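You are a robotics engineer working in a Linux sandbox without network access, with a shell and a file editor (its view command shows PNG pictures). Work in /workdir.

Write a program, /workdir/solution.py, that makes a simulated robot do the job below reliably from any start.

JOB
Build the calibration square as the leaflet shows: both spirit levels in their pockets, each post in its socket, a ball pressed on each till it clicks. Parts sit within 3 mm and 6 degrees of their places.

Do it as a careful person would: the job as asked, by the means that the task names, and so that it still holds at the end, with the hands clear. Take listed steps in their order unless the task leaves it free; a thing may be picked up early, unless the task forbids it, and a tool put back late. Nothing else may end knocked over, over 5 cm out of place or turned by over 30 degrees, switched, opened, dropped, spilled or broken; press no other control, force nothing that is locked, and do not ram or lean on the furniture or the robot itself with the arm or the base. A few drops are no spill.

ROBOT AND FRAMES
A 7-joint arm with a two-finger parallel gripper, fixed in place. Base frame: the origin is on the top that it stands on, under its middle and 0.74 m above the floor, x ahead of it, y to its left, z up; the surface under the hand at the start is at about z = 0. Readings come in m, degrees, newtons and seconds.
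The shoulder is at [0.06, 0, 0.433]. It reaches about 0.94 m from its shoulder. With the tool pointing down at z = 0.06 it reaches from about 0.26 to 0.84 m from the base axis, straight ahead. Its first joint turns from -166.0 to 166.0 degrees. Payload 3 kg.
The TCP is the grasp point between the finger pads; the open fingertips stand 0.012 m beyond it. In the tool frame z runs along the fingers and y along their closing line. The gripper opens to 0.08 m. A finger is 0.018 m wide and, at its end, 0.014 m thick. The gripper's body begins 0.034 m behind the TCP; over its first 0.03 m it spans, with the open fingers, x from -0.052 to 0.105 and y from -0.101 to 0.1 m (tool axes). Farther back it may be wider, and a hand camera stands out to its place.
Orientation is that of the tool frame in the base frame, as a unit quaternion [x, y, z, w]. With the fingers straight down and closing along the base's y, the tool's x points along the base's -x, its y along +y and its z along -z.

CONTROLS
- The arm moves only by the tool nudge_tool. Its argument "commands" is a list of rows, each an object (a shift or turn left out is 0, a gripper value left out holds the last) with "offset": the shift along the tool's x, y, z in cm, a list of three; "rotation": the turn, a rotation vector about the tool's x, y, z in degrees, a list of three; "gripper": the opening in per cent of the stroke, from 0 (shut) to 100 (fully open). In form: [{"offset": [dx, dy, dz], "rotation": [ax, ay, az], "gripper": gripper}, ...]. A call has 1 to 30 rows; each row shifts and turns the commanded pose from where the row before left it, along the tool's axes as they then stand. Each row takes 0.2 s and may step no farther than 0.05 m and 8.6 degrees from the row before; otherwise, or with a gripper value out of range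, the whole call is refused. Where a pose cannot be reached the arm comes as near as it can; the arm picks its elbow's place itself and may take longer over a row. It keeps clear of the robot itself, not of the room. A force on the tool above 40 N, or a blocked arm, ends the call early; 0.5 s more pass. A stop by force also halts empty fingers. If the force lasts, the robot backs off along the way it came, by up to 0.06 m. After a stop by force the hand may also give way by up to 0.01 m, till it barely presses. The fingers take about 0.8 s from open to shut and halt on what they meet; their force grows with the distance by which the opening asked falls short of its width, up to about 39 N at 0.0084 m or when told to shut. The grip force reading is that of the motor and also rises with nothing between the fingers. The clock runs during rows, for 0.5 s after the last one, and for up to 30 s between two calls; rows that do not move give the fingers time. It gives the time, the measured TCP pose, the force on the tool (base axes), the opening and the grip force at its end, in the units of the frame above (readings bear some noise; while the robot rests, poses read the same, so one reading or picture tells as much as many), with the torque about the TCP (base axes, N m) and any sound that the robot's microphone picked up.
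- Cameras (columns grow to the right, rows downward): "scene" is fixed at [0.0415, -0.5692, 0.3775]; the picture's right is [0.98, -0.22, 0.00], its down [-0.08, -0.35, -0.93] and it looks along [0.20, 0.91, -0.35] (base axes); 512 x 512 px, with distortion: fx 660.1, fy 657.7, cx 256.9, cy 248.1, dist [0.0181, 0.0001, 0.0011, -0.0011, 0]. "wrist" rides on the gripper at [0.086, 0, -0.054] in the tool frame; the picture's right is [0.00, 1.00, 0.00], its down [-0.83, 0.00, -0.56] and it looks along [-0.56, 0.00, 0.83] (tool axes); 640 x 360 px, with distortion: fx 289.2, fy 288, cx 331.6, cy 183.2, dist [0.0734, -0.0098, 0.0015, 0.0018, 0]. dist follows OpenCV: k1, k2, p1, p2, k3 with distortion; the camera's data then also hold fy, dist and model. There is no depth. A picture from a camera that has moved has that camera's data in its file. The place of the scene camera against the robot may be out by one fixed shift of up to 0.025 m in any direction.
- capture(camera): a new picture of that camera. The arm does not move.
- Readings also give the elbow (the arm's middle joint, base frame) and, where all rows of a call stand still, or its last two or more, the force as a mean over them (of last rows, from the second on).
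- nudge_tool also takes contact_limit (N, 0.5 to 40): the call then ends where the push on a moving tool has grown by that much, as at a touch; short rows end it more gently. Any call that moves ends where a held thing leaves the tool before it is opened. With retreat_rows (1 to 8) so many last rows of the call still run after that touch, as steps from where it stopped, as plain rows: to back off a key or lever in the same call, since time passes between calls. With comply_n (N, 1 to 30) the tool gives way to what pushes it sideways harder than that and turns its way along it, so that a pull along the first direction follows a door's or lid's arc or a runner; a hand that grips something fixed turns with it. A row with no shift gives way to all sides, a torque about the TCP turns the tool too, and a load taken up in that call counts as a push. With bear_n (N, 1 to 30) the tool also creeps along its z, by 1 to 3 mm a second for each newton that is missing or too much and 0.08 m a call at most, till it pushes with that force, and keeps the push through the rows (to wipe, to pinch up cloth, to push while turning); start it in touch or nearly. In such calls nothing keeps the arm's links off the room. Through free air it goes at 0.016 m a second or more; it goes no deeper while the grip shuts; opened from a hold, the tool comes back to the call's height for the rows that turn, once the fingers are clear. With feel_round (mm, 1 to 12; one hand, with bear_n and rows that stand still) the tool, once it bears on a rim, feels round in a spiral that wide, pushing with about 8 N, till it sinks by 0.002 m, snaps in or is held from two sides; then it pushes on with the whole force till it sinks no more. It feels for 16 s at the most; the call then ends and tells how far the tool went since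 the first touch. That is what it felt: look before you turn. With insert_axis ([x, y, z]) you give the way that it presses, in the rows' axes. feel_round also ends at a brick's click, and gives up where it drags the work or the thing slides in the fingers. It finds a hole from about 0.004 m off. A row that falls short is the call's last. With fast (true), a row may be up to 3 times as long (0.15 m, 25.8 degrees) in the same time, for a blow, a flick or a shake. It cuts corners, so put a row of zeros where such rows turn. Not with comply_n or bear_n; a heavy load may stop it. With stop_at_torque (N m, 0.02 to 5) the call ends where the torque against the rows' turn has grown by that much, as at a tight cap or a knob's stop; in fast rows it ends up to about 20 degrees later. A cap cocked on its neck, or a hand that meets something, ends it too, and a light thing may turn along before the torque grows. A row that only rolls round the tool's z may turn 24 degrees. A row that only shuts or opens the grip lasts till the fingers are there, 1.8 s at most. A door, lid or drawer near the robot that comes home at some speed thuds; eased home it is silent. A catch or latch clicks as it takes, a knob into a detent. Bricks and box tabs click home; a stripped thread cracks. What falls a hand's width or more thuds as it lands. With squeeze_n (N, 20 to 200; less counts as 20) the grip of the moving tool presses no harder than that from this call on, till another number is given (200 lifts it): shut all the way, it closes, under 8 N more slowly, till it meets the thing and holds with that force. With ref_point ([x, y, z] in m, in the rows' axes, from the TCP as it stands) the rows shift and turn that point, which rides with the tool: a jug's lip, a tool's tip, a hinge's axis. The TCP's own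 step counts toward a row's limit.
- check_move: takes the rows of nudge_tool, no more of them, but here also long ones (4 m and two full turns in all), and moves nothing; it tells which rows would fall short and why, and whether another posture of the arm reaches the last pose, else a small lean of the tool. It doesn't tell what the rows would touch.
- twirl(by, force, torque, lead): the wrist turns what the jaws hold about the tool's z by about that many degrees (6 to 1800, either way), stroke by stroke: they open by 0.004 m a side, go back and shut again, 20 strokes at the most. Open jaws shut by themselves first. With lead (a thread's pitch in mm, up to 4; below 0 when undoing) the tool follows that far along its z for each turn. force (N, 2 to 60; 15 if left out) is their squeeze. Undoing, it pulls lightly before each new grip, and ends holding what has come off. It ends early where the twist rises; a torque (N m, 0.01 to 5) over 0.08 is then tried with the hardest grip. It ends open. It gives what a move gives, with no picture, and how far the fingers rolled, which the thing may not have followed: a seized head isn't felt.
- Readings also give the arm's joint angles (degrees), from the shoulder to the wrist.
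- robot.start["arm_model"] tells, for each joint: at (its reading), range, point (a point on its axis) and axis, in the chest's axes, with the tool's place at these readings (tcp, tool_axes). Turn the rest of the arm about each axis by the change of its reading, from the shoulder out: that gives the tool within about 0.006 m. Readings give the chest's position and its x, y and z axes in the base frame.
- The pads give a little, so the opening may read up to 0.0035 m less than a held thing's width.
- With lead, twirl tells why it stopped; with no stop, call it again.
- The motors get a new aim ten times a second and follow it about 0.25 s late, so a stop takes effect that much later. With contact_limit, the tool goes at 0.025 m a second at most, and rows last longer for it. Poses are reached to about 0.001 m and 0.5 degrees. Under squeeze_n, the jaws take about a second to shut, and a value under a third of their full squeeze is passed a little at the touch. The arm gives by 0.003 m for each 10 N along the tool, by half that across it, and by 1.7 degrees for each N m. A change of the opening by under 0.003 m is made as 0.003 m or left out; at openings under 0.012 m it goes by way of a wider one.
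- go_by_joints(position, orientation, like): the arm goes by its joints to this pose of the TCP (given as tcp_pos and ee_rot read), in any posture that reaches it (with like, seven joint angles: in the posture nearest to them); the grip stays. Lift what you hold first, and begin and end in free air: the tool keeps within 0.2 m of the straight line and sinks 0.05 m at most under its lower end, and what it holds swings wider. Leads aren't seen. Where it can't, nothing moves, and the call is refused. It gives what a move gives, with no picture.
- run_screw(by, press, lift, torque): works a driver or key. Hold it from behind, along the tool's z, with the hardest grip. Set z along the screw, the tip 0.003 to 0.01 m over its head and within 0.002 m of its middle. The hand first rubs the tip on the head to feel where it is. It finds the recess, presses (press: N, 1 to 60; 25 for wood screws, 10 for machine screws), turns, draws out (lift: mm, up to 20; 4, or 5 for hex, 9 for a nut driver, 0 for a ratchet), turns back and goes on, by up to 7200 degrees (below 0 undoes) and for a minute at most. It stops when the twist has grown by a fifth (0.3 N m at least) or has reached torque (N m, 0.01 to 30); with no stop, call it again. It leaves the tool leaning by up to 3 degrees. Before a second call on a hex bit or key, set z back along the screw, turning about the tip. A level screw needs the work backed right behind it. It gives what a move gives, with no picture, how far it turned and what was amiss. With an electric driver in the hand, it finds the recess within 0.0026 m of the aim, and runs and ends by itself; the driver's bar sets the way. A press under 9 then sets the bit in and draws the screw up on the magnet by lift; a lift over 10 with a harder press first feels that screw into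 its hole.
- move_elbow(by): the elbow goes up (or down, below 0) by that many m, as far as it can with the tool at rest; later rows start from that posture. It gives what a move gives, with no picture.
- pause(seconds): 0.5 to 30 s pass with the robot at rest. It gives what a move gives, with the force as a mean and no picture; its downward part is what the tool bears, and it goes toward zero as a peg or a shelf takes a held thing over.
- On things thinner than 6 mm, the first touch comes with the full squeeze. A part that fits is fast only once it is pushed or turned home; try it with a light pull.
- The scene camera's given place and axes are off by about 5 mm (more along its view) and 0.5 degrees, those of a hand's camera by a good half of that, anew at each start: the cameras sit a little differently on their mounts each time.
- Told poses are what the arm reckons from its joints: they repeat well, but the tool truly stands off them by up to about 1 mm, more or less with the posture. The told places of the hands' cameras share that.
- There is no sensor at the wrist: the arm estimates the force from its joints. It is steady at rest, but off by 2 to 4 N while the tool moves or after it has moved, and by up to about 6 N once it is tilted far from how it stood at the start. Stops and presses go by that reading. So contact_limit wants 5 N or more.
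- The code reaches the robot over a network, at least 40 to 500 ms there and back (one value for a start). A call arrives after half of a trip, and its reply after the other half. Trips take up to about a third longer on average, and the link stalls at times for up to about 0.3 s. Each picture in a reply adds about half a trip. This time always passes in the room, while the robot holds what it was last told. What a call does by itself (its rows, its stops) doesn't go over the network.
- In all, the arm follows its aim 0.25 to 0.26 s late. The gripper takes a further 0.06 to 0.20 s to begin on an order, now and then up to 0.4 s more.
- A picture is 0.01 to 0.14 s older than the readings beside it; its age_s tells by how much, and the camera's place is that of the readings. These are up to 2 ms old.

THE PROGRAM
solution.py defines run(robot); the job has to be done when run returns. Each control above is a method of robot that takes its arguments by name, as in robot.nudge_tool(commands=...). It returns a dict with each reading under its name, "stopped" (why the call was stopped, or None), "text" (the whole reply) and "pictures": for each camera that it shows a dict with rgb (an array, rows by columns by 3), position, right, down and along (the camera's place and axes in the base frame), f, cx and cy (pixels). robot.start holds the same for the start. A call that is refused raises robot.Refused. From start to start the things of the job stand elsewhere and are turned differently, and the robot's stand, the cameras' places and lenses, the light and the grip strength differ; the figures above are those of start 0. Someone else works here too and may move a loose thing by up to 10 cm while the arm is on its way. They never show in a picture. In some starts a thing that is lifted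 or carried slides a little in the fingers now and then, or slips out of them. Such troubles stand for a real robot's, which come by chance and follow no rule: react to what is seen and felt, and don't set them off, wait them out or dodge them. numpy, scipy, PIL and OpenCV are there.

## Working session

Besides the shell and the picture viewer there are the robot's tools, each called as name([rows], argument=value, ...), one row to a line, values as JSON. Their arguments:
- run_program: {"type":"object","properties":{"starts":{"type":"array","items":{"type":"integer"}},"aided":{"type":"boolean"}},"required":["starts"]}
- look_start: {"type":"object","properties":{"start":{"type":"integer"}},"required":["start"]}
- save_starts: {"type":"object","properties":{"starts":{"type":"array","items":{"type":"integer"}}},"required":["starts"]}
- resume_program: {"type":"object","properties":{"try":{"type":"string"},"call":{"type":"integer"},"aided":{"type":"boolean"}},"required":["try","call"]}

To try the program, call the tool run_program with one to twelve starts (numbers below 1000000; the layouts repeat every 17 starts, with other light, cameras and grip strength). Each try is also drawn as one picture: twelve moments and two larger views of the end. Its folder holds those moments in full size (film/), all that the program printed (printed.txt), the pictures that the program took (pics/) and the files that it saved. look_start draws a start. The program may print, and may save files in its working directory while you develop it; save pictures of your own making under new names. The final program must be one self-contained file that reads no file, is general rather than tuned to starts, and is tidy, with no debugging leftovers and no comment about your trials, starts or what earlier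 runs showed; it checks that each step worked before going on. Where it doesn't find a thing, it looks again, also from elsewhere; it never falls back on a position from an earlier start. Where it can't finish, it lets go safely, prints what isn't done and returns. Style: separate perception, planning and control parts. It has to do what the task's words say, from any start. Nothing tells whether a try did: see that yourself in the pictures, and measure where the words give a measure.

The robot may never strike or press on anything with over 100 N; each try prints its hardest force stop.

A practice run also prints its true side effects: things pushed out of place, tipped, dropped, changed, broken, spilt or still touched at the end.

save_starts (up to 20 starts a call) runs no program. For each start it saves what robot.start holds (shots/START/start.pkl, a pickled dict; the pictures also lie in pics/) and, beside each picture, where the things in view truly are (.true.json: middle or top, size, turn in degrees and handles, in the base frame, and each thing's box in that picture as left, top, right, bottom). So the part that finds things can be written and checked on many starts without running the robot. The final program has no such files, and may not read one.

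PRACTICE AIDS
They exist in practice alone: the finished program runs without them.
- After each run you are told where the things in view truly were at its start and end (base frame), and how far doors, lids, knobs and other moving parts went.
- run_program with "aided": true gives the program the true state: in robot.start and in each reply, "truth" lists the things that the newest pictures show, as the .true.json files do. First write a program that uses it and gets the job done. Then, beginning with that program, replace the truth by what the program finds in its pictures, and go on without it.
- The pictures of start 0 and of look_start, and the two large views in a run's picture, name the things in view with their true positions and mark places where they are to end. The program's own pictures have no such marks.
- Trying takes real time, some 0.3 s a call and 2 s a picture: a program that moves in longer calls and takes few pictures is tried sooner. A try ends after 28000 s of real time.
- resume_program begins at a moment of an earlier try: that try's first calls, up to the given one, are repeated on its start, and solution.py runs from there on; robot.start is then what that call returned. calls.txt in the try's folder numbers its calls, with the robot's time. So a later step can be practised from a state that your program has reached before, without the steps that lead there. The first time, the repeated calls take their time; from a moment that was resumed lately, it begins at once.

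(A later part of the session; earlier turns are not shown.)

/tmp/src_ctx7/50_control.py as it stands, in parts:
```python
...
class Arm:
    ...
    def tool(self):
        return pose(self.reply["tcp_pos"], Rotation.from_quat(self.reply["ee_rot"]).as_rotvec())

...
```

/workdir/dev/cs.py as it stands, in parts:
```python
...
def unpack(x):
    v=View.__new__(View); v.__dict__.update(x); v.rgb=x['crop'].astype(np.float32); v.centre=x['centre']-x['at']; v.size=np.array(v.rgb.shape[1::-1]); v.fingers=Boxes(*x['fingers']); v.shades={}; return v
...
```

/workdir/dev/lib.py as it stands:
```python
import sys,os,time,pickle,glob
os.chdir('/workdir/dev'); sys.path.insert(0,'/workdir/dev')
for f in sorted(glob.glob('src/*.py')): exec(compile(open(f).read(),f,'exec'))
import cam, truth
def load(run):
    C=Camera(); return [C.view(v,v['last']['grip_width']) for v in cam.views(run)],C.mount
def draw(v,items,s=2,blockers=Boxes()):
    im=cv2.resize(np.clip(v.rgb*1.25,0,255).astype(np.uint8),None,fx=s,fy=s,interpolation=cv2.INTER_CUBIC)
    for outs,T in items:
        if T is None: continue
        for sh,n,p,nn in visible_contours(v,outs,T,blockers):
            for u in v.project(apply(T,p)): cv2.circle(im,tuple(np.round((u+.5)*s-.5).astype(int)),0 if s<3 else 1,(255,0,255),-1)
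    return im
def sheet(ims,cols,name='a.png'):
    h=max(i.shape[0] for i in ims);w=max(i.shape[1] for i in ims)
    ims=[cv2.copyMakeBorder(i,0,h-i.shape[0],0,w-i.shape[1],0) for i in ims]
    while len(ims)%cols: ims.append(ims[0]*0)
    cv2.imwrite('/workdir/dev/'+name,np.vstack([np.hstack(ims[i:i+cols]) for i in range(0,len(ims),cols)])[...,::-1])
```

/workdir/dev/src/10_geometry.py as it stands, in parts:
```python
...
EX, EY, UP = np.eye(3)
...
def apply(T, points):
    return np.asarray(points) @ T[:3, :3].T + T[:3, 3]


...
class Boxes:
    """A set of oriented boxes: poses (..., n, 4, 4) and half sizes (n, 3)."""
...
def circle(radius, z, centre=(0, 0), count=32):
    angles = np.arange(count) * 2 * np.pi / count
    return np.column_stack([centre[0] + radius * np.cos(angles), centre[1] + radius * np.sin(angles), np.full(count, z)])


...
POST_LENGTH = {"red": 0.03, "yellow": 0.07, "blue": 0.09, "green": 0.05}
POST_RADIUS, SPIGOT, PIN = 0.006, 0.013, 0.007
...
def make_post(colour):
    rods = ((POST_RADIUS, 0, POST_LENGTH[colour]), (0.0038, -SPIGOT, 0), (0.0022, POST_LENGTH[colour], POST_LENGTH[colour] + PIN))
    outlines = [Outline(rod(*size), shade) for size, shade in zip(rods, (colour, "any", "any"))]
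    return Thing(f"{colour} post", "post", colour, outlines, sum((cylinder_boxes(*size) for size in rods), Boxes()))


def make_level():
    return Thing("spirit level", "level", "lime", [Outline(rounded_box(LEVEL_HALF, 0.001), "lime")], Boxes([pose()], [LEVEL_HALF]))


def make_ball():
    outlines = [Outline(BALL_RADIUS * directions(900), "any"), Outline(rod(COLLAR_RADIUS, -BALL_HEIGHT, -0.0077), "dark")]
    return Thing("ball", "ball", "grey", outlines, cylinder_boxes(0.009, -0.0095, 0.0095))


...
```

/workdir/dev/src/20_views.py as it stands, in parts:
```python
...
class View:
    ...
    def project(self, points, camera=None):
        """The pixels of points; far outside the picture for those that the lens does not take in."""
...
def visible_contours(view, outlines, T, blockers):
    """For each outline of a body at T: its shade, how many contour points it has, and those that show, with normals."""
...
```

```bash
sleep 200; cd /workdir/dev; cat /tmp/hs.log; cat > he.py <<'EOF'
# evaluates fit_hold variants on the hold sequences
from hs import *
def seqs(kind=None):
    out=[]
    for f in sorted(glob.glob('/tmp/hs_0*.pkl')): out+=[s for s in pickle.load(open(f,'rb')) if kind is None or kind in s['name']]
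    return out
def mk(name): return make_ball() if name=='ball' else make_level() if 'level' in name else make_post(name.split()[0])
def centre(part,T): return apply(T,(POST_LENGTH[part.colour]+PIN-SPIGOT)/2*UP) if part.kind=='post' else T[:3,3]
def err(part,tool,off,t): return (centre(part,tool@off)-np.array(t['centre']))@tool[:3,:3]*1e3
if __name__=='__main__':
    S=seqs(); print(len(S),sum(len(s['looks']) for s in S))
    rows=[]
    for s in S:
        part=mk(s['name'])
        for i,l in enumerate(s['looks']):
            if l['truth']: rows.append((s['run'],s['name'],l['call'],err(part,l['view']['tool'],l['got'],l['truth']),err(part,l['view']['tool'],s['offset'],l['truth'])))
    bias={r:np.median([x[4] for x in rows if x[0]==r],axis=0) for r in {x[0] for x in rows}}
    pickle.dump(bias,open('/tmp/hbias.pkl','wb'))
    for x in rows:
        a,b=x[3]-bias[x[0]],x[4]-bias[x[0]]
        if np.linalg.norm(a)>2.5 or np.linalg.norm(b)>2.5: print(x[0],x[1],x[2],'got',a.round(1),'unmoved',b.round(1))
EOF
OMP_NUM_THREADS=1 python he.py | head -150
```

```text
[12, 11, 17, 21, 10, 16, 10, 21, 15, 11, 11, 11, 11, 10, 10, 9, 10, 11, 10, 10, 12, 10, 10, 13, 10, 12, 14, 11, 12, 10, 11, 15]
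387 1624
020_start0 spirit level 71 got [ 1.   0.9 -0.3] unmoved [-0.7  1.5 -2.3]
020_start0 spirit level 76 got [ 0.3 -0.2 -0.5] unmoved [-1.3  0.2 -2.3]
020_start0 spirit level 79 got [ 0.2 -0.5 -0.5] unmoved [-1.6 -0.  -2.2]
020_start15 ball 235 got [-2.3 -0.1 -0.5] unmoved [-2.4 -0.3  1.8]
020_start15 ball 288 got [-3.7 -0.5  0.3] unmoved [-3.7 -0.6  0.6]
020_start15 ball 292 got [-2.  -0.3  2.2] unmoved [-2.2 -0.3  2.6]
020_start15 ball 295 got [-1.9  0.4  1.7] unmoved [-2.3  0.3  2.2]
020_start15 ball 297 got [-2.3  0.9  2.1] unmoved [-2.9  0.9  2.7]
020_start2 blue post 370 got [-2.8  0.5  1.7] unmoved [-2.7  0.5  1.8]
020_start2 blue post 375 got [-1.6 -0.4  2.5] unmoved [-1.3 -0.5  2.6]
020_start2 blue post 377 got [-1.4 -0.6  2.1] unmoved [-0.9 -0.7  2.1]
020_start35 yellow post 382 got [-1.2 -2.   3.9] unmoved [-0.9 -2.2  0.9]
020_start35 yellow post 384 got [-2.1 -1.3  4. ] unmoved [-1.9 -1.6  1.1]
020_start35 yellow post 387 got [-1.4 -1.4  3.1] unmoved [-1.1 -1.7  0.1]
020_start35 yellow post 389 got [-1.1 -1.1  3.8] unmoved [-0.8 -1.4  0.8]
020_start35 green post 573 got [7.5 1.2 5.6] unmoved [  7.2   1.  -20.2]
020_start35 green post 575 got [ 9.1  1.1 12.3] unmoved [  7.9   0.9 -20.7]
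020_start35 green post 579 got [ 8.6  0.6 12.7] unmoved [  7.4   0.3 -20.2]
020_start35 green post 584 got [ 8.6 -1.2 10.9] unmoved [  6.7  -1.5 -20.4]
020_start35 green post 586 got [ 8.3 -0.4 11.1] unmoved [  6.4  -0.7 -20.2]
020_start35 green post 588 got [ 8.1 -0.7 10.4] unmoved [  6.2  -1.1 -20.7]
020_start35 green post 590 got [ 9.5 -0.9 10.8] unmoved [  7.6  -1.2 -20.5]
020_start35 green post 593 got [ 9.9 -1.6 11.3] unmoved [  8.   -1.9 -19.9]
020_start35 green post 595 got [ 9.9 -1.5 11.2] unmoved [  8.   -1.8 -20. ]
020_start35 green post 621 got [ 1.1 -1.7 -0.8] unmoved [ 1.6 -1.8 -1. ]
020_start35 green post 624 got [ 1.3 -1.5 -0.7] unmoved [ 1.9 -1.7 -1. ]
020_start37 red post 116 got [-1.7  1.1  3. ] unmoved [1.  0.5 0.6]
020_start37 red post 118 got [-3.   0.7  2.2] unmoved [-0.2  0.1  0. ]
020_start37 red post 120 got [-2.8  1.3  2. ] unmoved [ 0.   0.7 -0.3]
020_start37 red post 122 got [-2.1  0.1  2.3] unmoved [ 0.6 -0.6 -0.1]
020_start37 red post 125 got [-2.7 -0.1  3.2] unmoved [-0.1 -0.7  0.7]
020_start37 red post 127 got [-3.  -0.2  2.8] unmoved [-0.2 -0.9  0.4]
020_start38 yellow post 109 got [-4.7  1.5  4.8] unmoved [-1.5  1.4  1.3]
020_start38 yellow post 112 got [-3.6 -1.   3.7] unmoved [-0.7 -1.1 -0.1]
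020_start38 yellow post 115 got [-6.2 -0.4  4.1] unmoved [-0.5 -0.6  0.3]
020_start38 yellow post 117 got [-6.6 -0.8  4. ] unmoved [-0.7 -1.   0.2]
020_start38 ball 199 got [ 1.  -0.   0.4] unmoved [ 1.3 -0.1 -2.3]
020_start38 ball 202 got [ 1.  -0.1 -0.2] unmoved [ 1.3 -0.1 -2.9]
020_start38 ball 204 got [ 0.5 -0.6 -0.4] unmoved [ 0.8 -0.6 -3.1]
020_start38 ball 284 got [ 2.4  1.6 -0.6] unmoved [ 2.6  1.8 -0.7]
020_start40 spirit level 58 got [ 2.1 -0.5  0.7] unmoved [ 2.4 -1.1  0.8]
020_start40 spirit level 82 got [-8.8  0.9  5.4] unmoved [-4.3  1.3 -2.9]
020_start40 spirit level 85 got [-7.6  0.5  5.2] unmoved [-3.4  0.8 -3.2]
020_start40 spirit level 88 got [-7.5  0.1  5.1] unmoved [-3.4  0.3 -3.1]
020_start40 spirit level 90 got [-7.7  0.3  5.3] unmoved [-3.7  0.5 -2.7]
020_start5 yellow post 124 got [-2.6 -0.2  3.9] unmoved [-2.6  0.3  3.7]
020_start5 yellow post 127 got [-1.9 -1.3  4.1] unmoved [-1.9 -0.8  3.7]
020_start5 yellow post 130 got [-1.6 -1.3  3.5] unmoved [-1.5 -0.8  3.1]
020_start5 yellow post 132 got [-1.7 -1.   3.8] unmoved [-1.5 -0.5  3.3]
020_start5 green post 227 got [ 0.7  0.  -3.6] unmoved [ 0.9  0.6 -3.5]
020_start5 green post 230 got [ 0.5 -0.1 -0.6] unmoved [ 0.9  0.4 -3.8]
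020_start5 green post 232 got [0.8 0.1 0.4] unmoved [ 1.2  0.6 -2.8]
021_start35 yellow post 102 got [-2.9 -0.8  3.3] unmoved [-0.8 -1.1  1.4]
021_start35 yellow post 104 got [-3.8  0.5  2.6] unmoved [-1.8  0.2  0.7]
021_start35 yellow post 107 got [-3.3  0.7  2.5] unmoved [-1.3  0.4  0.4]
021_start35 yellow post 109 got [-3.6  0.7  3.4] unmoved [-1.6  0.3  1.3]
021_start35 ball 226 got [-0.5  0.6 -0.1] unmoved [-0.1  0.4 -3.1]
021_start35 ball 272 got [-1.3 -1.4  0.6] unmoved [-1.4 -2.3  0.4]
021_start41 yellow post 140 got [-1.7 -0.   2. ] unmoved [-0.2 -0.3  1. ]
021_start41 yellow post 143 got [-2.2  0.1  1.8] unmoved [-0.6 -0.1  0.8]
021_start41 yellow post 145 got [-2.6 -0.1  2. ] unmoved [-0.9 -0.3  0.9]
021_start42 green post 190 got [-2.   0.8  1.4] unmoved [-1.9  0.6  1.3]
021_start43 spirit level 67 got [ 1.   0.9 -0. ] unmoved [ 1.2  1.  -2.5]
021_start43 spirit level 70 got [ 0.9 -0.2 -0.4] unmoved [ 1.1 -0.  -3. ]
021_start43 yellow post 120 got [-2.3  1.8  0.8] unmoved [-1.6  1.6  0.3]
021_start43 ball 304 got [ 0.3  0.3 -1.2] unmoved [ 0.5 -0.1 -2.7]
021_start43 ball 307 got [ 1.7  0.5 -1.6] unmoved [ 2.   0.1 -5. ]
021_start43 ball 309 got [ 0.7  0.2 -0.9] unmoved [ 1.2 -0.1 -4.3]
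021_start44 spirit level 60 got [-0.3  2.5 -0.2] unmoved [-0.4  0.4 -0.3]
021_start44 red post 90 got [-1.5  2.1  1.5] unmoved [-1.2  0.4  1.6]
021_start44 yellow post 106 got [-0.4  1.3  2.2] unmoved [-0.4 -0.1  1.6]
021_start44 yellow post 108 got [0.1 2.2 1.6] unmoved [0.2 0.9 1. ]
021_start44 yellow post 111 got [-0.3  2.1  2. ] unmoved [0.  0.8 1.3]
021_start44 blue post 130 got [0.2 2.4 1.4] unmoved [0.5 1.5 1.4]
021_start44 blue post 132 got [-0.8  1.9  1.7] unmoved [-0.3  0.8  1.7]
021_start44 green post 153 got [-0.   2.3  1.4] unmoved [0.1 0.9 1.4]
021_start44 green post 156 got [-1.6  2.6  0.9] unmoved [-1.4  1.1  0.9]
021_start44 green post 159 got [-1.   2.4  0.7] unmoved [-0.8  0.9  0.6]
021_start44 green post 161 got [-1.4  2.   1.5] unmoved [-1.1  0.5  1.4]
021_start44 ball 226 got [-2.   1.7 -0.3] unmoved [-2.3 -0.  -0.4]
021_start45 red post 92 got [-1.1  1.1  2.3] unmoved [-0.9  0.6  2.3]
021_start45 green post 156 got [-2.   0.9  2.2] unmoved [-1.   0.7  1.1]
021_start45 green post 158 got [-1.6 -0.5  2.1] unmoved [-0.6 -0.5  1. ]
021_start45 green post 161 got [-1.4  0.4  2.3] unmoved [-0.4  0.3  1.2]
021_start45 green post 163 got [-1.8  0.4  1.8] unmoved [-0.7  0.3  0.7]
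021_start5 yellow post 136 got [-2.3  0.3  2.6] unmoved [ -6.1  -0.2 -12.2]
021_start5 yellow post 139 got [-1.  -0.3  1. ] unmoved [ -5.7  -0.9 -14.2]
021_start5 yellow post 142 got [-0.9  0.1  1.6] unmoved [ -5.8  -0.5 -13.7]
021_start5 yellow post 144 got [-1.2  0.   1.6] unmoved [ -6.   -0.5 -13.8]
021_start5 green post 239 got [-1.5  0.7  2.2] unmoved [-1.   0.2  2.5]
021_start5 green post 244 got [-1.3  0.7  2.2] unmoved [-0.6  0.1  2.4]
022_start46 yellow post 139 got [-1.3 -0.5  2.2] unmoved [-1.1 -1.1  1.8]
022_start46 blue post 177 got [-0.7  0.9  2.3] unmoved [-0.5  0.6  2.5]
022_start46 blue post 185 got [-1.2  0.2  2.3] unmoved [-0.9 -0.   2.4]
022_start46 green post 202 got [-2.1  1.   1.3] unmoved [-2.1  0.3  1.3]
022_start46 green post 212 got [-1.4  1.5  1.8] unmoved [-1.3  0.7  1.7]
022_start47 blue post 207 got [-2.   0.8  1.5] unmoved [-1.4  0.9  1.5]
022_start47 ball 333 got [ 0.5 -0.4 -0.7] unmoved [ 0.4 -0.7 -3.3]
022_start47 ball 336 got [ 0.8  0.4 -0.5] unmoved [ 0.7  0.  -3.1]
022_start47 ball 338 got [ 0.7  0.4 -0.4] unmoved [ 0.7  0.  -3. ]
022_start48 yellow post 146 got [-2.4 -0.9  2.3] unmoved [-1.8 -0.4  2.6]
022_start48 yellow post 155 got [-1.2 -0.7  2.3] unmoved [-0.3 -0.1  2.6]
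022_start48 yellow post 158 got [-1.1 -0.3  2.3] unmoved [-0.1  0.2  2.6]
022_start48 yellow post 160 got [-0.8 -0.4  2.6] unmoved [0.3 0.1 2.7]
022_start48 green post 210 got [ 0.5 -2.2  1.2] unmoved [ 0.5 -1.6  1.1]
022_start48 ball 262 got [ 2.2 -0.9 -0.8] unmoved [ 2.1  0.1 -1.1]
022_start48 ball 265 got [ 2.  -1.3 -1.7] unmoved [ 1.9 -0.3 -2. ]
022_start48 ball 315 got [ 2.5 -0.6 -0.8] unmoved [ 2.7  0.3 -0.7]
022_start48 ball 318 got [ 2.1 -1.2 -1.1] unmoved [ 2.3 -0.2 -1. ]
022_start48 ball 320 got [ 2.3 -1.  -0.9] unmoved [ 2.6 -0.  -0.8]
022_start48 ball 357 got [ 2.1 -1.1 -1.3] unmoved [ 2.2 -0.4 -1.3]
022_start48 ball 404 got [ 2.  -2.1 -1.3] unmoved [ 1.8 -0.8 -1.7]
022_start48 ball 424 got [ 1.4 -0.1 -1.7] unmoved [ 1.3  1.1 -2.3]
022_start49 yellow post 137 got [-6.6 -1.4  3.8] unmoved [-0.7 -1.3 -0.7]
022_start49 yellow post 151 got [-6.3  0.1  4.3] unmoved [-0.1  0.2 -0. ]
022_start49 yellow post 154 got [-7.9  0.1  4.3] unmoved [-0.   0.4 -0.7]
022_start49 yellow post 156 got [-8.5 -0.1  5.2] unmoved [-0.4  0.2  0.3]
022_start49 ball 296 got [ 1.  -1.9 -0.7] unmoved [ 1.  -2.2 -0.8]
022_start50 spirit level 77 got [ 1.7  0.7 -2.5] unmoved [ 1.8  0.5 -2.4]
022_start50 spirit level 85 got [ 1.8 -0.3 -2.3] unmoved [ 2.1 -0.4 -2.3]
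022_start50 spirit level 88 got [ 1.5 -0.2 -2.3] unmoved [ 1.9  0.1 -2.3]
022_start50 spirit level 96 got [ 1.2  0.4 -2.1] unmoved [ 1.8  0.7 -2.3]
022_start50 spirit level 98 got [ 0.8  0.2 -1.9] unmoved [ 1.4  0.3 -2.1]
022_start50 spirit level 100 got [ 1.3  0.3 -2. ] unmoved [ 2.   0.7 -2.3]
022_start50 spirit level 115 got [ 0.5 -0.4 -2. ] unmoved [ 1.3 -0.2 -2.2]
022_start50 spirit level 117 got [ 1.   0.1 -1.9] unmoved [ 1.8  0.2 -2.1]
022_start50 spirit level 123 got [ 1.2  0.7 -1.7] unmoved [ 1.9  0.6 -2. ]
022_start50 spirit level 125 got [ 1.6  0.3 -2.3] unmoved [ 2.3  0.5 -2.7]
022_start50 spirit level 127 got [ 1.9 -0.1 -1.2] unmoved [ 2.7  0.1 -1.6]
022_start50 spirit level 141 got [ 0.8 -0.4 -2. ] unmoved [ 1.7 -0.1 -2.4]
022_start50 spirit level 144 got [ 1.5 -0.1 -1.2] unmoved [ 2.4  0.  -1.6]
022_start50 spirit level 146 got [ 0.8  0.7 -1.8] unmoved [ 1.7  0.8 -2.2]
022_start50 blue post 327 got [-2.   0.6  1.5] unmoved [-1.8  0.3  1.3]
022_start51 spirit level 83 got [ 1.1 -0.4  0.3] unmoved [-3.2  0.1 -3.8]
022_start51 spirit level 87 got [ 0.5 -0.  -0.9] unmoved [-3.6  0.5 -4.9]
022_start51 spirit level 90 got [0.4 0.1 0.3] unmoved [-3.6  0.6 -3.8]
022_start51 spirit level 92 got [ 0.6  0.4 -0.7] unmoved [-3.3  0.9 -4.8]
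022_start51 green post 213 got [-1.1  0.7  2.1] unmoved [-0.9  1.3  2. ]
022_start53 spirit level 69 got [ 0.8  2.4 -0.8] unmoved [ 0.9  1.7 -0.8]
023_start16 yellow post 131 got [-1.9  0.   3.4] unmoved [-1.9  1.   3.2]
023_start16 yellow post 139 got [-2.   0.5  3.4] unmoved [-1.9  1.5  3.2]
023_start16 yellow post 142 got [-3.3  0.4  2.6] unmoved [-1.8  1.3  2.1]
023_start16 yellow post 144 got [-3.8  0.3  3.1] unmoved [-2.3  1.1  2.5]
023_start16 blue post 216 got [-1.9 -0.9  2. ] unmoved [-1.2  0.3  2. ]
023_start16 blue post 218 got [-2.4 -0.8  1.4] unmoved [-1.5  0.4  1.5]
023_start2 yellow post 184 got [-0.8  0.9  2.5] unmoved [-0.5  0.8  2.6]
023_start2 blue post 213 got [-2.2  1.1  1.5] unmoved [-2.1  1.2  1.5]
023_start2 blue post 219 got [-2.1  1.4  1.8] unmoved [-1.7  1.4  1.9]
023_start2 blue post 222 got [-2.4  1.3  1.1] unmoved [-1.9  1.2  1.1]
```

```bash
cd /workdir/dev; cat > hv.py <<'EOF'
# hv.py run:call ... draws the unmoved outline (cyan) and the fit (magenta) for hold looks
from he import *
S=seqs(); ims=[]
for a in sys.argv[1:]:
    run,c=a.split(':'); c=int(c)
    for s in S:
        for l in s['looks']:
            if s['run']==run and l['call']==c:
                v=unpack(l['view']); part=mk(s['name'])
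                pts=v.project(apply(v.tool@s['offset'],np.vstack([o.points for o in part.outlines]))); lo=np.maximum(pts.min(0)-25,0).astype(int); hi=(pts.max(0)+25).astype(int)
                k=3
                im0=cv2.resize(np.clip(v.rgb*1.25,0,255).astype(np.uint8),None,fx=k,fy=k,interpolation=cv2.INTER_CUBIC); im=im0.copy()
                for T,col in((s['offset'],(0,255,255)),(l['got'],(255,0,255))):
                    for sh,n,p,nn in visible_contours(v,part.outlines[:1],v.tool@T,Boxes()):
                        for u in v.project(apply(v.tool@T,p)): cv2.circle(im,tuple(np.round((u+.5)*k-.5).astype(int)),1,col,-1)
                cr=lambda im:im[lo[1]*k:hi[1]*k,lo[0]*k:hi[0]*k]
                ims+=[np.hstack([cr(im0),cr(im)])]
sheet(ims,3)
EOF
OMP_NUM_THREADS=1 python hv.py 020_start35:382 020_start37:116 020_start38:109 020_start40:82 021_start35:102 022_start49:137; OMP_NUM_THREADS=1 python he.py | tail -n +151 | grep -v ball | cut -c1-100
```

```text
023_start2 blue post 224 got [-2.4  1.3  1.5] unmoved [-2.1  1.3  1.6]
023_start2 green post 239 got [0.1 0.4 1.6] unmoved [  3.1  -0.2 -13. ]
023_start2 green post 248 got [-0.2 -0.2  1.1] unmoved [  2.9  -0.7 -13.5]
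023_start2 green post 251 got [-1.2 -0.3  0.4] unmoved [  2.   -0.8 -14.3]
023_start2 green post 253 got [-1.7 -0.1  1.5] unmoved [  1.5  -0.6 -13.3]
023_start35 yellow post 128 got [-2.1  0.7  1.2] unmoved [-2.   0.6  0.9]
023_start35 yellow post 131 got [-2.   1.1  1.4] unmoved [-1.8  1.1  1. ]
023_start35 yellow post 133 got [-2.8  0.8  1.8] unmoved [-2.5  0.8  1.3]
023_start38 yellow post 162 got [-4.6  0.4  4.7] unmoved [-1.7  0.3  1.3]
023_start38 yellow post 166 got [-4.4 -0.2  4.5] unmoved [-1.3 -0.4  1.2]
023_start38 yellow post 169 got [-4.4 -0.7  4.7] unmoved [-1.  -1.   1.5]
023_start38 yellow post 171 got [-5.  -0.6  4.5] unmoved [-1.6 -0.8  1.2]
023_start42 yellow post 134 got [-6.2 -0.9  3.8] unmoved [-1.8 -0.9 -0. ]
023_start42 yellow post 150 got [-8.4 -0.6  5.5] unmoved [-1.7 -0.3  0. ]
023_start42 yellow post 153 got [-8.2 -0.7  6.1] unmoved [-1.4 -0.4  0.6]
023_start42 yellow post 155 got [-10.8  -0.8   8.1] unmoved [-1.3 -0.5  0.6]
023_start42 yellow post 180 got [-3.3  0.7 11.3] unmoved [-0.7  1.2  1.1]
023_start42 yellow post 188 got [0.1 1.  9. ] unmoved [-0.1  1.6  0.9]
023_start42 yellow post 191 got [1.  1.  8.7] unmoved [0.8 1.6 0.6]
023_start42 yellow post 193 got [0.1 0.6 8.8] unmoved [-0.2  1.2  0.8]
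023_start43 yellow post 137 got [-2.2  0.8  1.7] unmoved [-1.6  1.2  1.7]
023_start43 yellow post 140 got [-2.1  0.5  1.3] unmoved [-1.5  0.9  1.2]
023_start43 yellow post 142 got [-2.2  1.   1.2] unmoved [-1.5  1.3  1. ]
023_start44 yellow post 205 got [-1.1  1.1  2.6] unmoved [-0.9  0.6  2.6]
023_start44 yellow post 214 got [-3.3  0.7  1.5] unmoved [-2.9  0.   1.5]
023_start44 yellow post 217 got [-2.6  0.7  1.3] unmoved [-2.1 -0.   1.3]
023_start44 yellow post 219 got [-3.2  0.5  2.2] unmoved [-2.6 -0.2  2.1]
023_start5 red post 228 got [-0.9  1.5  1.8] unmoved [-0.8  1.   1.5]
023_start5 yellow post 243 got [-1.8  1.7  4.1] unmoved [-1.9  0.9  3.9]
023_start5 yellow post 253 got [-1.4  0.3  3.9] unmoved [-1.5 -0.4  3.5]
023_start5 yellow post 256 got [-1.4  0.8  4. ] unmoved [-1.5  0.1  3.6]
023_start5 yellow post 258 got [-4.   0.5  8.7] unmoved [-7.5 -0.2 -5.7]
023_start5 yellow post 261 got [-4.3  0.9  9.1] unmoved [-7.8  0.3 -5.1]
023_start5 yellow post 264 got [-4.8  0.3  8.6] unmoved [-8.5 -0.3 -5.5]
023_start5 yellow post 266 got [-3.6 -0.3  8.5] unmoved [-7.5 -0.9 -5.5]
023_start5 yellow post 274 got [-4.7 -0.2  8.4] unmoved [-7.9 -0.8 -5. ]
023_start5 yellow post 276 got [-5.2  0.6  8. ] unmoved [-8.4  0.  -5.3]
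023_start5 yellow post 278 got [-4.7  0.2  8.3] unmoved [-7.9 -0.3 -4.9]
023_start5 yellow post 285 got [-4.2  1.   8.1] unmoved [-7.8  0.4 -5. ]
023_start5 yellow post 288 got [-3.8  0.6  8.5] unmoved [-7.6 -0.1 -4.6]
023_start5 yellow post 290 got [-4.1  1.5  8.1] unmoved [-8.1  0.8 -4.9]
023_start5 yellow post 298 got [-3.9  1.3  8. ] unmoved [-7.5  0.6 -4.9]
023_start5 yellow post 300 got [-3.6  0.9  7.9] unmoved [-7.   0.2 -4.8]
023_start5 yellow post 302 got [-3.4  1.   7.4] unmoved [-6.9  0.2 -5.3]
023_start5 yellow post 315 got [-3.9  0.9  7.7] unmoved [-7.6  0.2 -5.2]
023_start5 yellow post 318 got [-3.6  1.1  8.4] unmoved [-7.3  0.4 -4.7]
023_start5 yellow post 320 got [-4.1  1.2  8. ] unmoved [-7.6  0.5 -5.2]
023_start5 yellow post 328 got [-6.4  1.   9.1] unmoved [-9.   0.3 -3.7]
023_start5 yellow post 330 got [-6.1  0.5  8.7] unmoved [-8.8 -0.2 -4.1]
023_start5 yellow post 332 got [-5.8  0.2  8.5] unmoved [-8.4 -0.5 -4.4]
023_start5 yellow post 343 got [-6.4  1.  13. ] unmoved [-8.9  0.3 -3.7]
023_start5 yellow post 346 got [-6.7  1.  13.3] unmoved [-9.1  0.4 -3.4]
023_start5 yellow post 348 got [-6.4  1.1 13.1] unmoved [-8.9  0.4 -3.6]
023_start5 yellow post 371 got [-8.3  0.1  9. ] unmoved [-8.4 -0.1  9. ]
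023_start5 yellow post 379 got [-8.   1.1 10.1] unmoved [-8.1  1.  10. ]
023_start5 yellow post 382 got [-8.5  0.7  9.4] unmoved [-8.7  0.6  9.3]
023_start5 yellow post 384 got [-7.7  1.2  9.6] unmoved [-7.9  1.1  9.5]
023_start5 yellow post 421 got [ 0.   1.1 -1.8] unmoved [-0.4 -0.6 -2.5]
023_start5 blue post 447 got [-1.9  1.6  1.2] unmoved [-1.1  0.9  1.2]
023_start5 blue post 450 got [-1.6  1.6  2.3] unmoved [-1.   0.9  2.2]
```

View /workdir/dev/a.png

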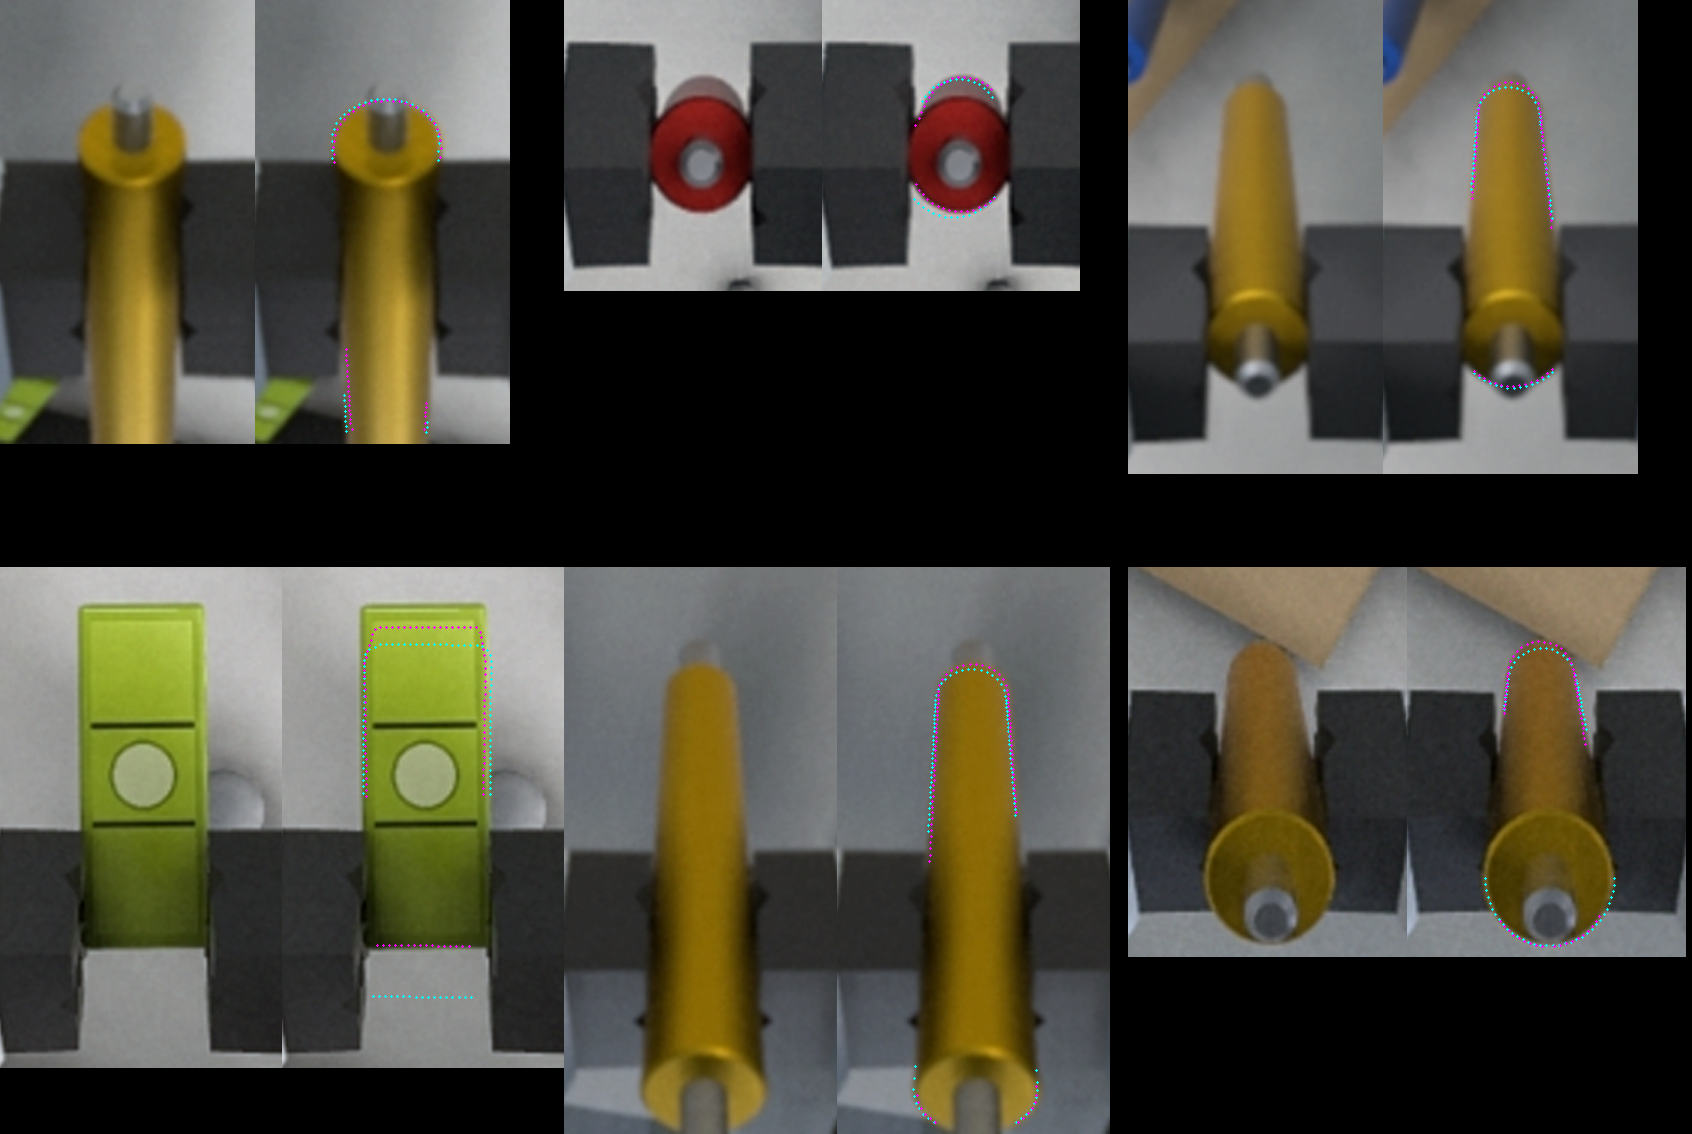

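```bash
cd /workdir/dev; OMP_NUM_THREADS=1 python hv.py 020_start35:573 020_start35:579 021_start5:136 023_start2:239 023_start5:256 023_start5:258 023_start5:343 023_start5:371 023_start42:180; grep -v "^ " ../runs/023_start5/printed.txt | head -30
```

```text
At the level in the long arm: the frame is not where it seemed to be.
At the yellow post: things lie otherwise than planned.
At the yellow post: the yellow post did not go in.
At the yellow post: the yellow post did not go in.
At the yellow post: the yellow post did not go in.
At the yellow post: the yellow post does not seem to sit right.
At the ball on the blue post: the ball did not go in.
At the ball on the blue post: the ball did not go in.
At the ball on the blue post: the ball is turned otherwise than it seemed.
At the ball on the blue post: the ball is turned otherwise than it seemed.
At the ball on the blue post: the ball is turned otherwise than it seemed.
real 1654 s cpu 173 s calls 876
```

View /workdir/dev/a.png

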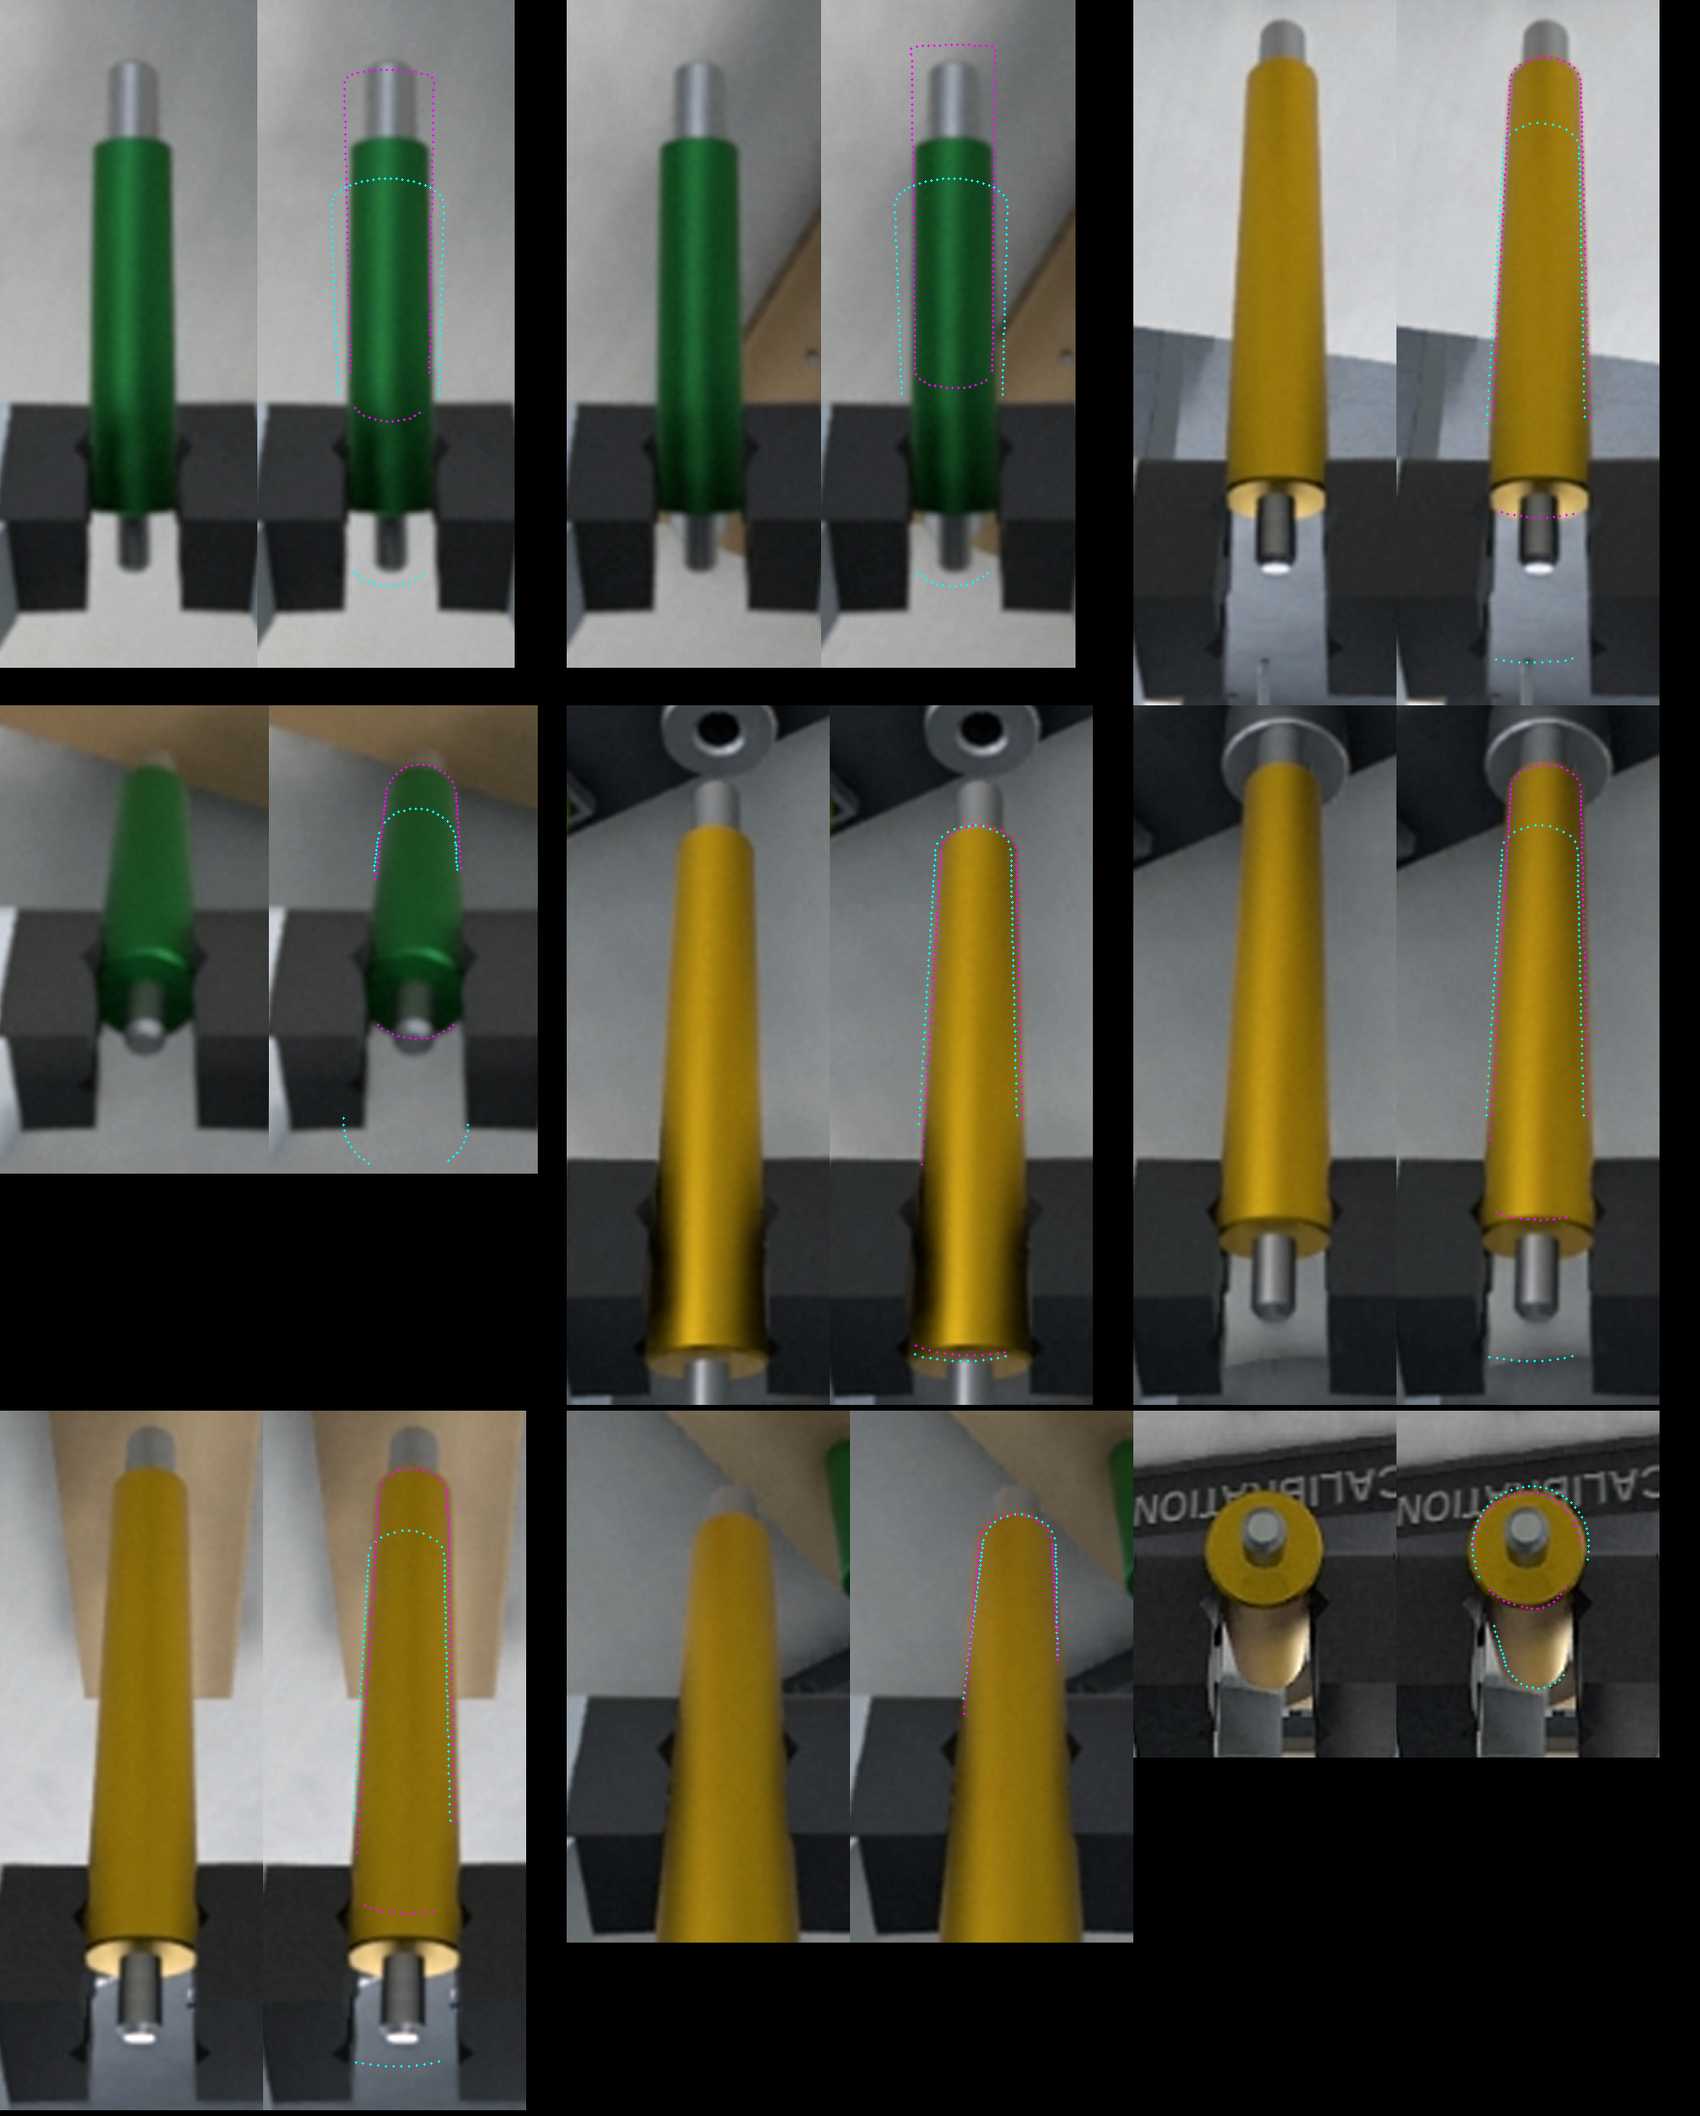

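```bash
cd /workdir/dev; cat > fr.py <<'EOF'
import pickle,glob,re
for f in sorted(glob.glob('/workdir/runs/02[0-3]*/log.pkl')):
    L=pickle.load(open(f,'rb'))
    for i,(m,k,r) in enumerate(L):
        if k and 'feel_round' in k:
            t=[l for l in r['text'].splitlines() if not re.match(r'(clock|tcp_pos|ee_rot|ft_force|wrist_t|grip_w|finger_f|joint a|elbow|chest|mean|truth|pict)',l)]
            print(f.split('/')[3],i,'dz %.1f'%(1e3*(r['tcp_pos'][2]-L[i-1][2]['tcp_pos'][2])),' | '.join(t)[:230])
EOF
python fr.py; python - <<'EOF'
import pickle
S=pickle.load(open('/tmp/hs_023_start5.pkl','rb'))
print(S[3]['looks'][0]['truth'])
EOF
```

```text
020_start0 167 dz -6.7 joints allow a turn about the tool's z of: [160.0, -250.0] | the tool went since the first touch: [0.0009, 0.0008, 0.0001]
020_start15 150 dz -13.0 joints allow a turn about the tool's z of: [160.0, -250.0] | the tool went since the first touch: [0.0018, 0.0006, -0.0129] | stopped in row 5: it sank and bears again, or is held from two sides; the commanded pose is now the meas
020_start35 711 dz -1.2 joints allow a turn about the tool's z of: [320.0, -90.0] | the tool went since the first touch: [-0.0002, 0.0005, -0.0013]
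020_start35 730 dz -12.9 joints allow a turn about the tool's z of: [310.0, -110.0] | the tool went since the first touch: [-0.0004, -0.002, -0.0131] | stopped in row 5: it sank and bears again, or is held from two sides; the commanded pose is now the mea
020_start37 155 dz -11.1 joints allow a turn about the tool's z of: [160.0, -250.0] | the tool went since the first touch: [0.0012, 0.0003, -0.0112] | stopped in row 5: it sank and bears again, or is held from two sides; the commanded pose is now the meas
020_start38 95 dz -11.0 joints allow a turn about the tool's z of: [150.0, -250.0] | the tool went since the first touch: [0.0006, 0.0006, -0.0111] | stopped in row 5: it sank and bears again, or is held from two sides; the commanded pose is now the meas
020_start5 135 dz -13.0 joints allow a turn about the tool's z of: [340.0, -50.0] | the tool went since the first touch: [-0.001, 0.0002, -0.0129] | stopped in row 5: it sank and bears again, or is held from two sides; the commanded pose is now the measu
021_start42 198 dz -11.6 joints allow a turn about the tool's z of: [350.0, -100.0] | the tool went since the first touch: [-0.001, 0.0005, -0.0112] | stopped in row 5: it sank and bears again, or is held from two sides; the commanded pose is now the meas
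021_start44 116 dz -12.3 joints allow a turn about the tool's z of: [330.0, -70.0] | the tool went since the first touch: [-0.0065, -0.003, -0.0003]
021_start45 166 dz -11.1 joints allow a turn about the tool's z of: [170.0, -250.0] | the tool went since the first touch: [-0.0001, 0.0003, -0.0004]
021_start5 247 dz -11.7 joints allow a turn about the tool's z of: [220.0, -190.0] | the tool went since the first touch: [-0.0004, 0.0004, -0.0113] | stopped in row 5: it sank and bears again, or is held from two sides; the commanded pose is now the mea
022_start46 109 dz -10.9 joints allow a turn about the tool's z of: [200.0, -280.0] | the tool went since the first touch: [-0.0007, 0.0, -0.0005]
022_start46 142 dz -10.7 joints allow a turn about the tool's z of: [170.0, -250.0] | the tool went since the first touch: [-0.0009, -0.0013, -0.0006]
022_start46 217 dz -9.9 joints allow a turn about the tool's z of: [310.0, -120.0] | the tool went since the first touch: [0.0006, 0.0012, -0.0001] | stopped in row 5: it sank and bears again, or is held from two sides; the commanded pose is now the meas
022_start47 151 dz -11.5 joints allow a turn about the tool's z of: [140.0, -80.0] | the tool went since the first touch: [0.0006, -0.0013, -0.0115] | stopped in row 5: it sank and bears again, or is held from two sides; the commanded pose is now the meas
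022_start47 239 dz -11.5 joints allow a turn about the tool's z of: [240.0, -180.0] | the tool went since the first touch: [0.0, -0.0002, -0.0114] | stopped in row 5: it sank and bears again, or is held from two sides; the commanded pose is now the measur
022_start48 236 dz -11.4 joints allow a turn about the tool's z of: [300.0, -120.0] | the tool went since the first touch: [-0.0007, -0.0005, -0.0115] | stopped in row 5: it sank and bears again, or is held from two sides; the commanded pose is now the me
022_start49 120 dz -10.1 joints allow a turn about the tool's z of: [170.0, -260.0] | the tool went since the first touch: [-0.0011, -0.0009, 0.0002] | stopped in row 5: it sank and bears again, or is held from two sides; the commanded pose is now the mea
022_start50 62 dz -3.3 joints allow a turn about the tool's z of: [330.0, -310.0] | the tool went since the first touch: [-0.0008, -0.0007, -0.0033] | stopped in row 5: it sank and bears again, or is held from two sides; the commanded pose is now the me
022_start52 191 dz -10.1 joints allow a turn about the tool's z of: [190.0, -240.0] | the tool went since the first touch: [0.0016, -0.0002, -0.0002] | stopped in row 5: it sank and bears again, or is held from two sides; the commanded pose is now the mea
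022_start53 205 dz -12.1 joints allow a turn about the tool's z of: [280.0, -170.0] | the tool went since the first touch: [-0.0007, -0.0003, -0.0119] | stopped in row 5: it sank and bears again, or is held from two sides; the commanded pose is now the me
023_start16 147 dz -10.9 joints allow a turn about the tool's z of: [350.0, -80.0] | the tool went since the first touch: [-0.0022, 0.0002, -0.0108] | stopped in row 5: it sank and bears again, or is held from two sides; the commanded pose is now the meas
023_start16 250 dz -11.0 joints allow a turn about the tool's z of: [190.0, -250.0] | the tool went since the first touch: [-0.0011, 0.0009, -0.0005]
023_start2 87 dz -3.5 joints allow a turn about the tool's z of: [240.0, -200.0] | the tool went since the first touch: [0.0001, -0.001, -0.0033] | stopped in row 5: it sank and bears again, or is held from two sides; the commanded pose is now the meas
023_start35 54 dz -3.4 joints allow a turn about the tool's z of: [240.0, -210.0] | the tool went since the first touch: [-0.0004, -0.0009, -0.0033] | stopped in row 5: it sank and bears again, or is held from two sides; the commanded pose is now the me
023_start35 105 dz -11.2 joints allow a turn about the tool's z of: [170.0, -250.0] | the tool went since the first touch: [0.0006, 0.0006, -0.0112] | stopped in row 5: it sank and bears again, or is held from two sides; the commanded pose is now the meas
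023_start42 311 dz -10.6 joints allow a turn about the tool's z of: [160.0, -240.0] | the tool went since the first touch: [-0.0003, 0.0024, -0.0009]
023_start43 145 dz -11.4 joints allow a turn about the tool's z of: [330.0, -70.0] | the tool went since the first touch: [-0.0008, -0.0004, -0.0112] | stopped in row 5: it sank and bears again, or is held from two sides; the commanded pose is now the mea
023_start44 54 dz -3.5 joints allow a turn about the tool's z of: [260.0, -170.0] | the tool went since the first touch: [0.0, -0.0013, -0.0035] | stopped in row 5: it sank and bears again, or is held from two sides; the commanded pose is now the measur
023_start44 301 dz -11.3 joints allow a turn about the tool's z of: [190.0, -230.0] | the tool went since the first touch: [0.0001, 0.001, -0.0112] | stopped in row 5: it sank and bears again, or is held from two sides; the commanded pose is now the measu
023_start5 269 dz -0.8 joints allow a turn about the tool's z of: [330.0, -60.0] | the tool went since the first touch: [-0.0005, -0.0015, -0.0007]
023_start5 293 dz -0.2 joints allow a turn about the tool's z of: [170.0, -260.0] | the tool went since the first touch: [0.001, 0.0001, -0.0004]
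023_start5 323 dz -0.6 joints allow a turn about the tool's z of: [160.0, -230.0] | the tool went since the first touch: [0.0014, -0.0004, -0.0006]
023_start5 485 dz -11.5 joints allow a turn about the tool's z of: [290.0, -130.0] | the tool went since the first touch: [-0.0001, 0.0001, -0.0113] | stopped in row 5: it sank and bears again, or is held from two sides; the commanded pose is now the mea
{'name': 'spirit level', 'centre': [0.403, -0.203, 0.055], 'size': [0.04, 0.015, 0.015], 'yaw': -120.0, 'tilt': 0, 'foot_top_z': [0.048, 0.063]}
```

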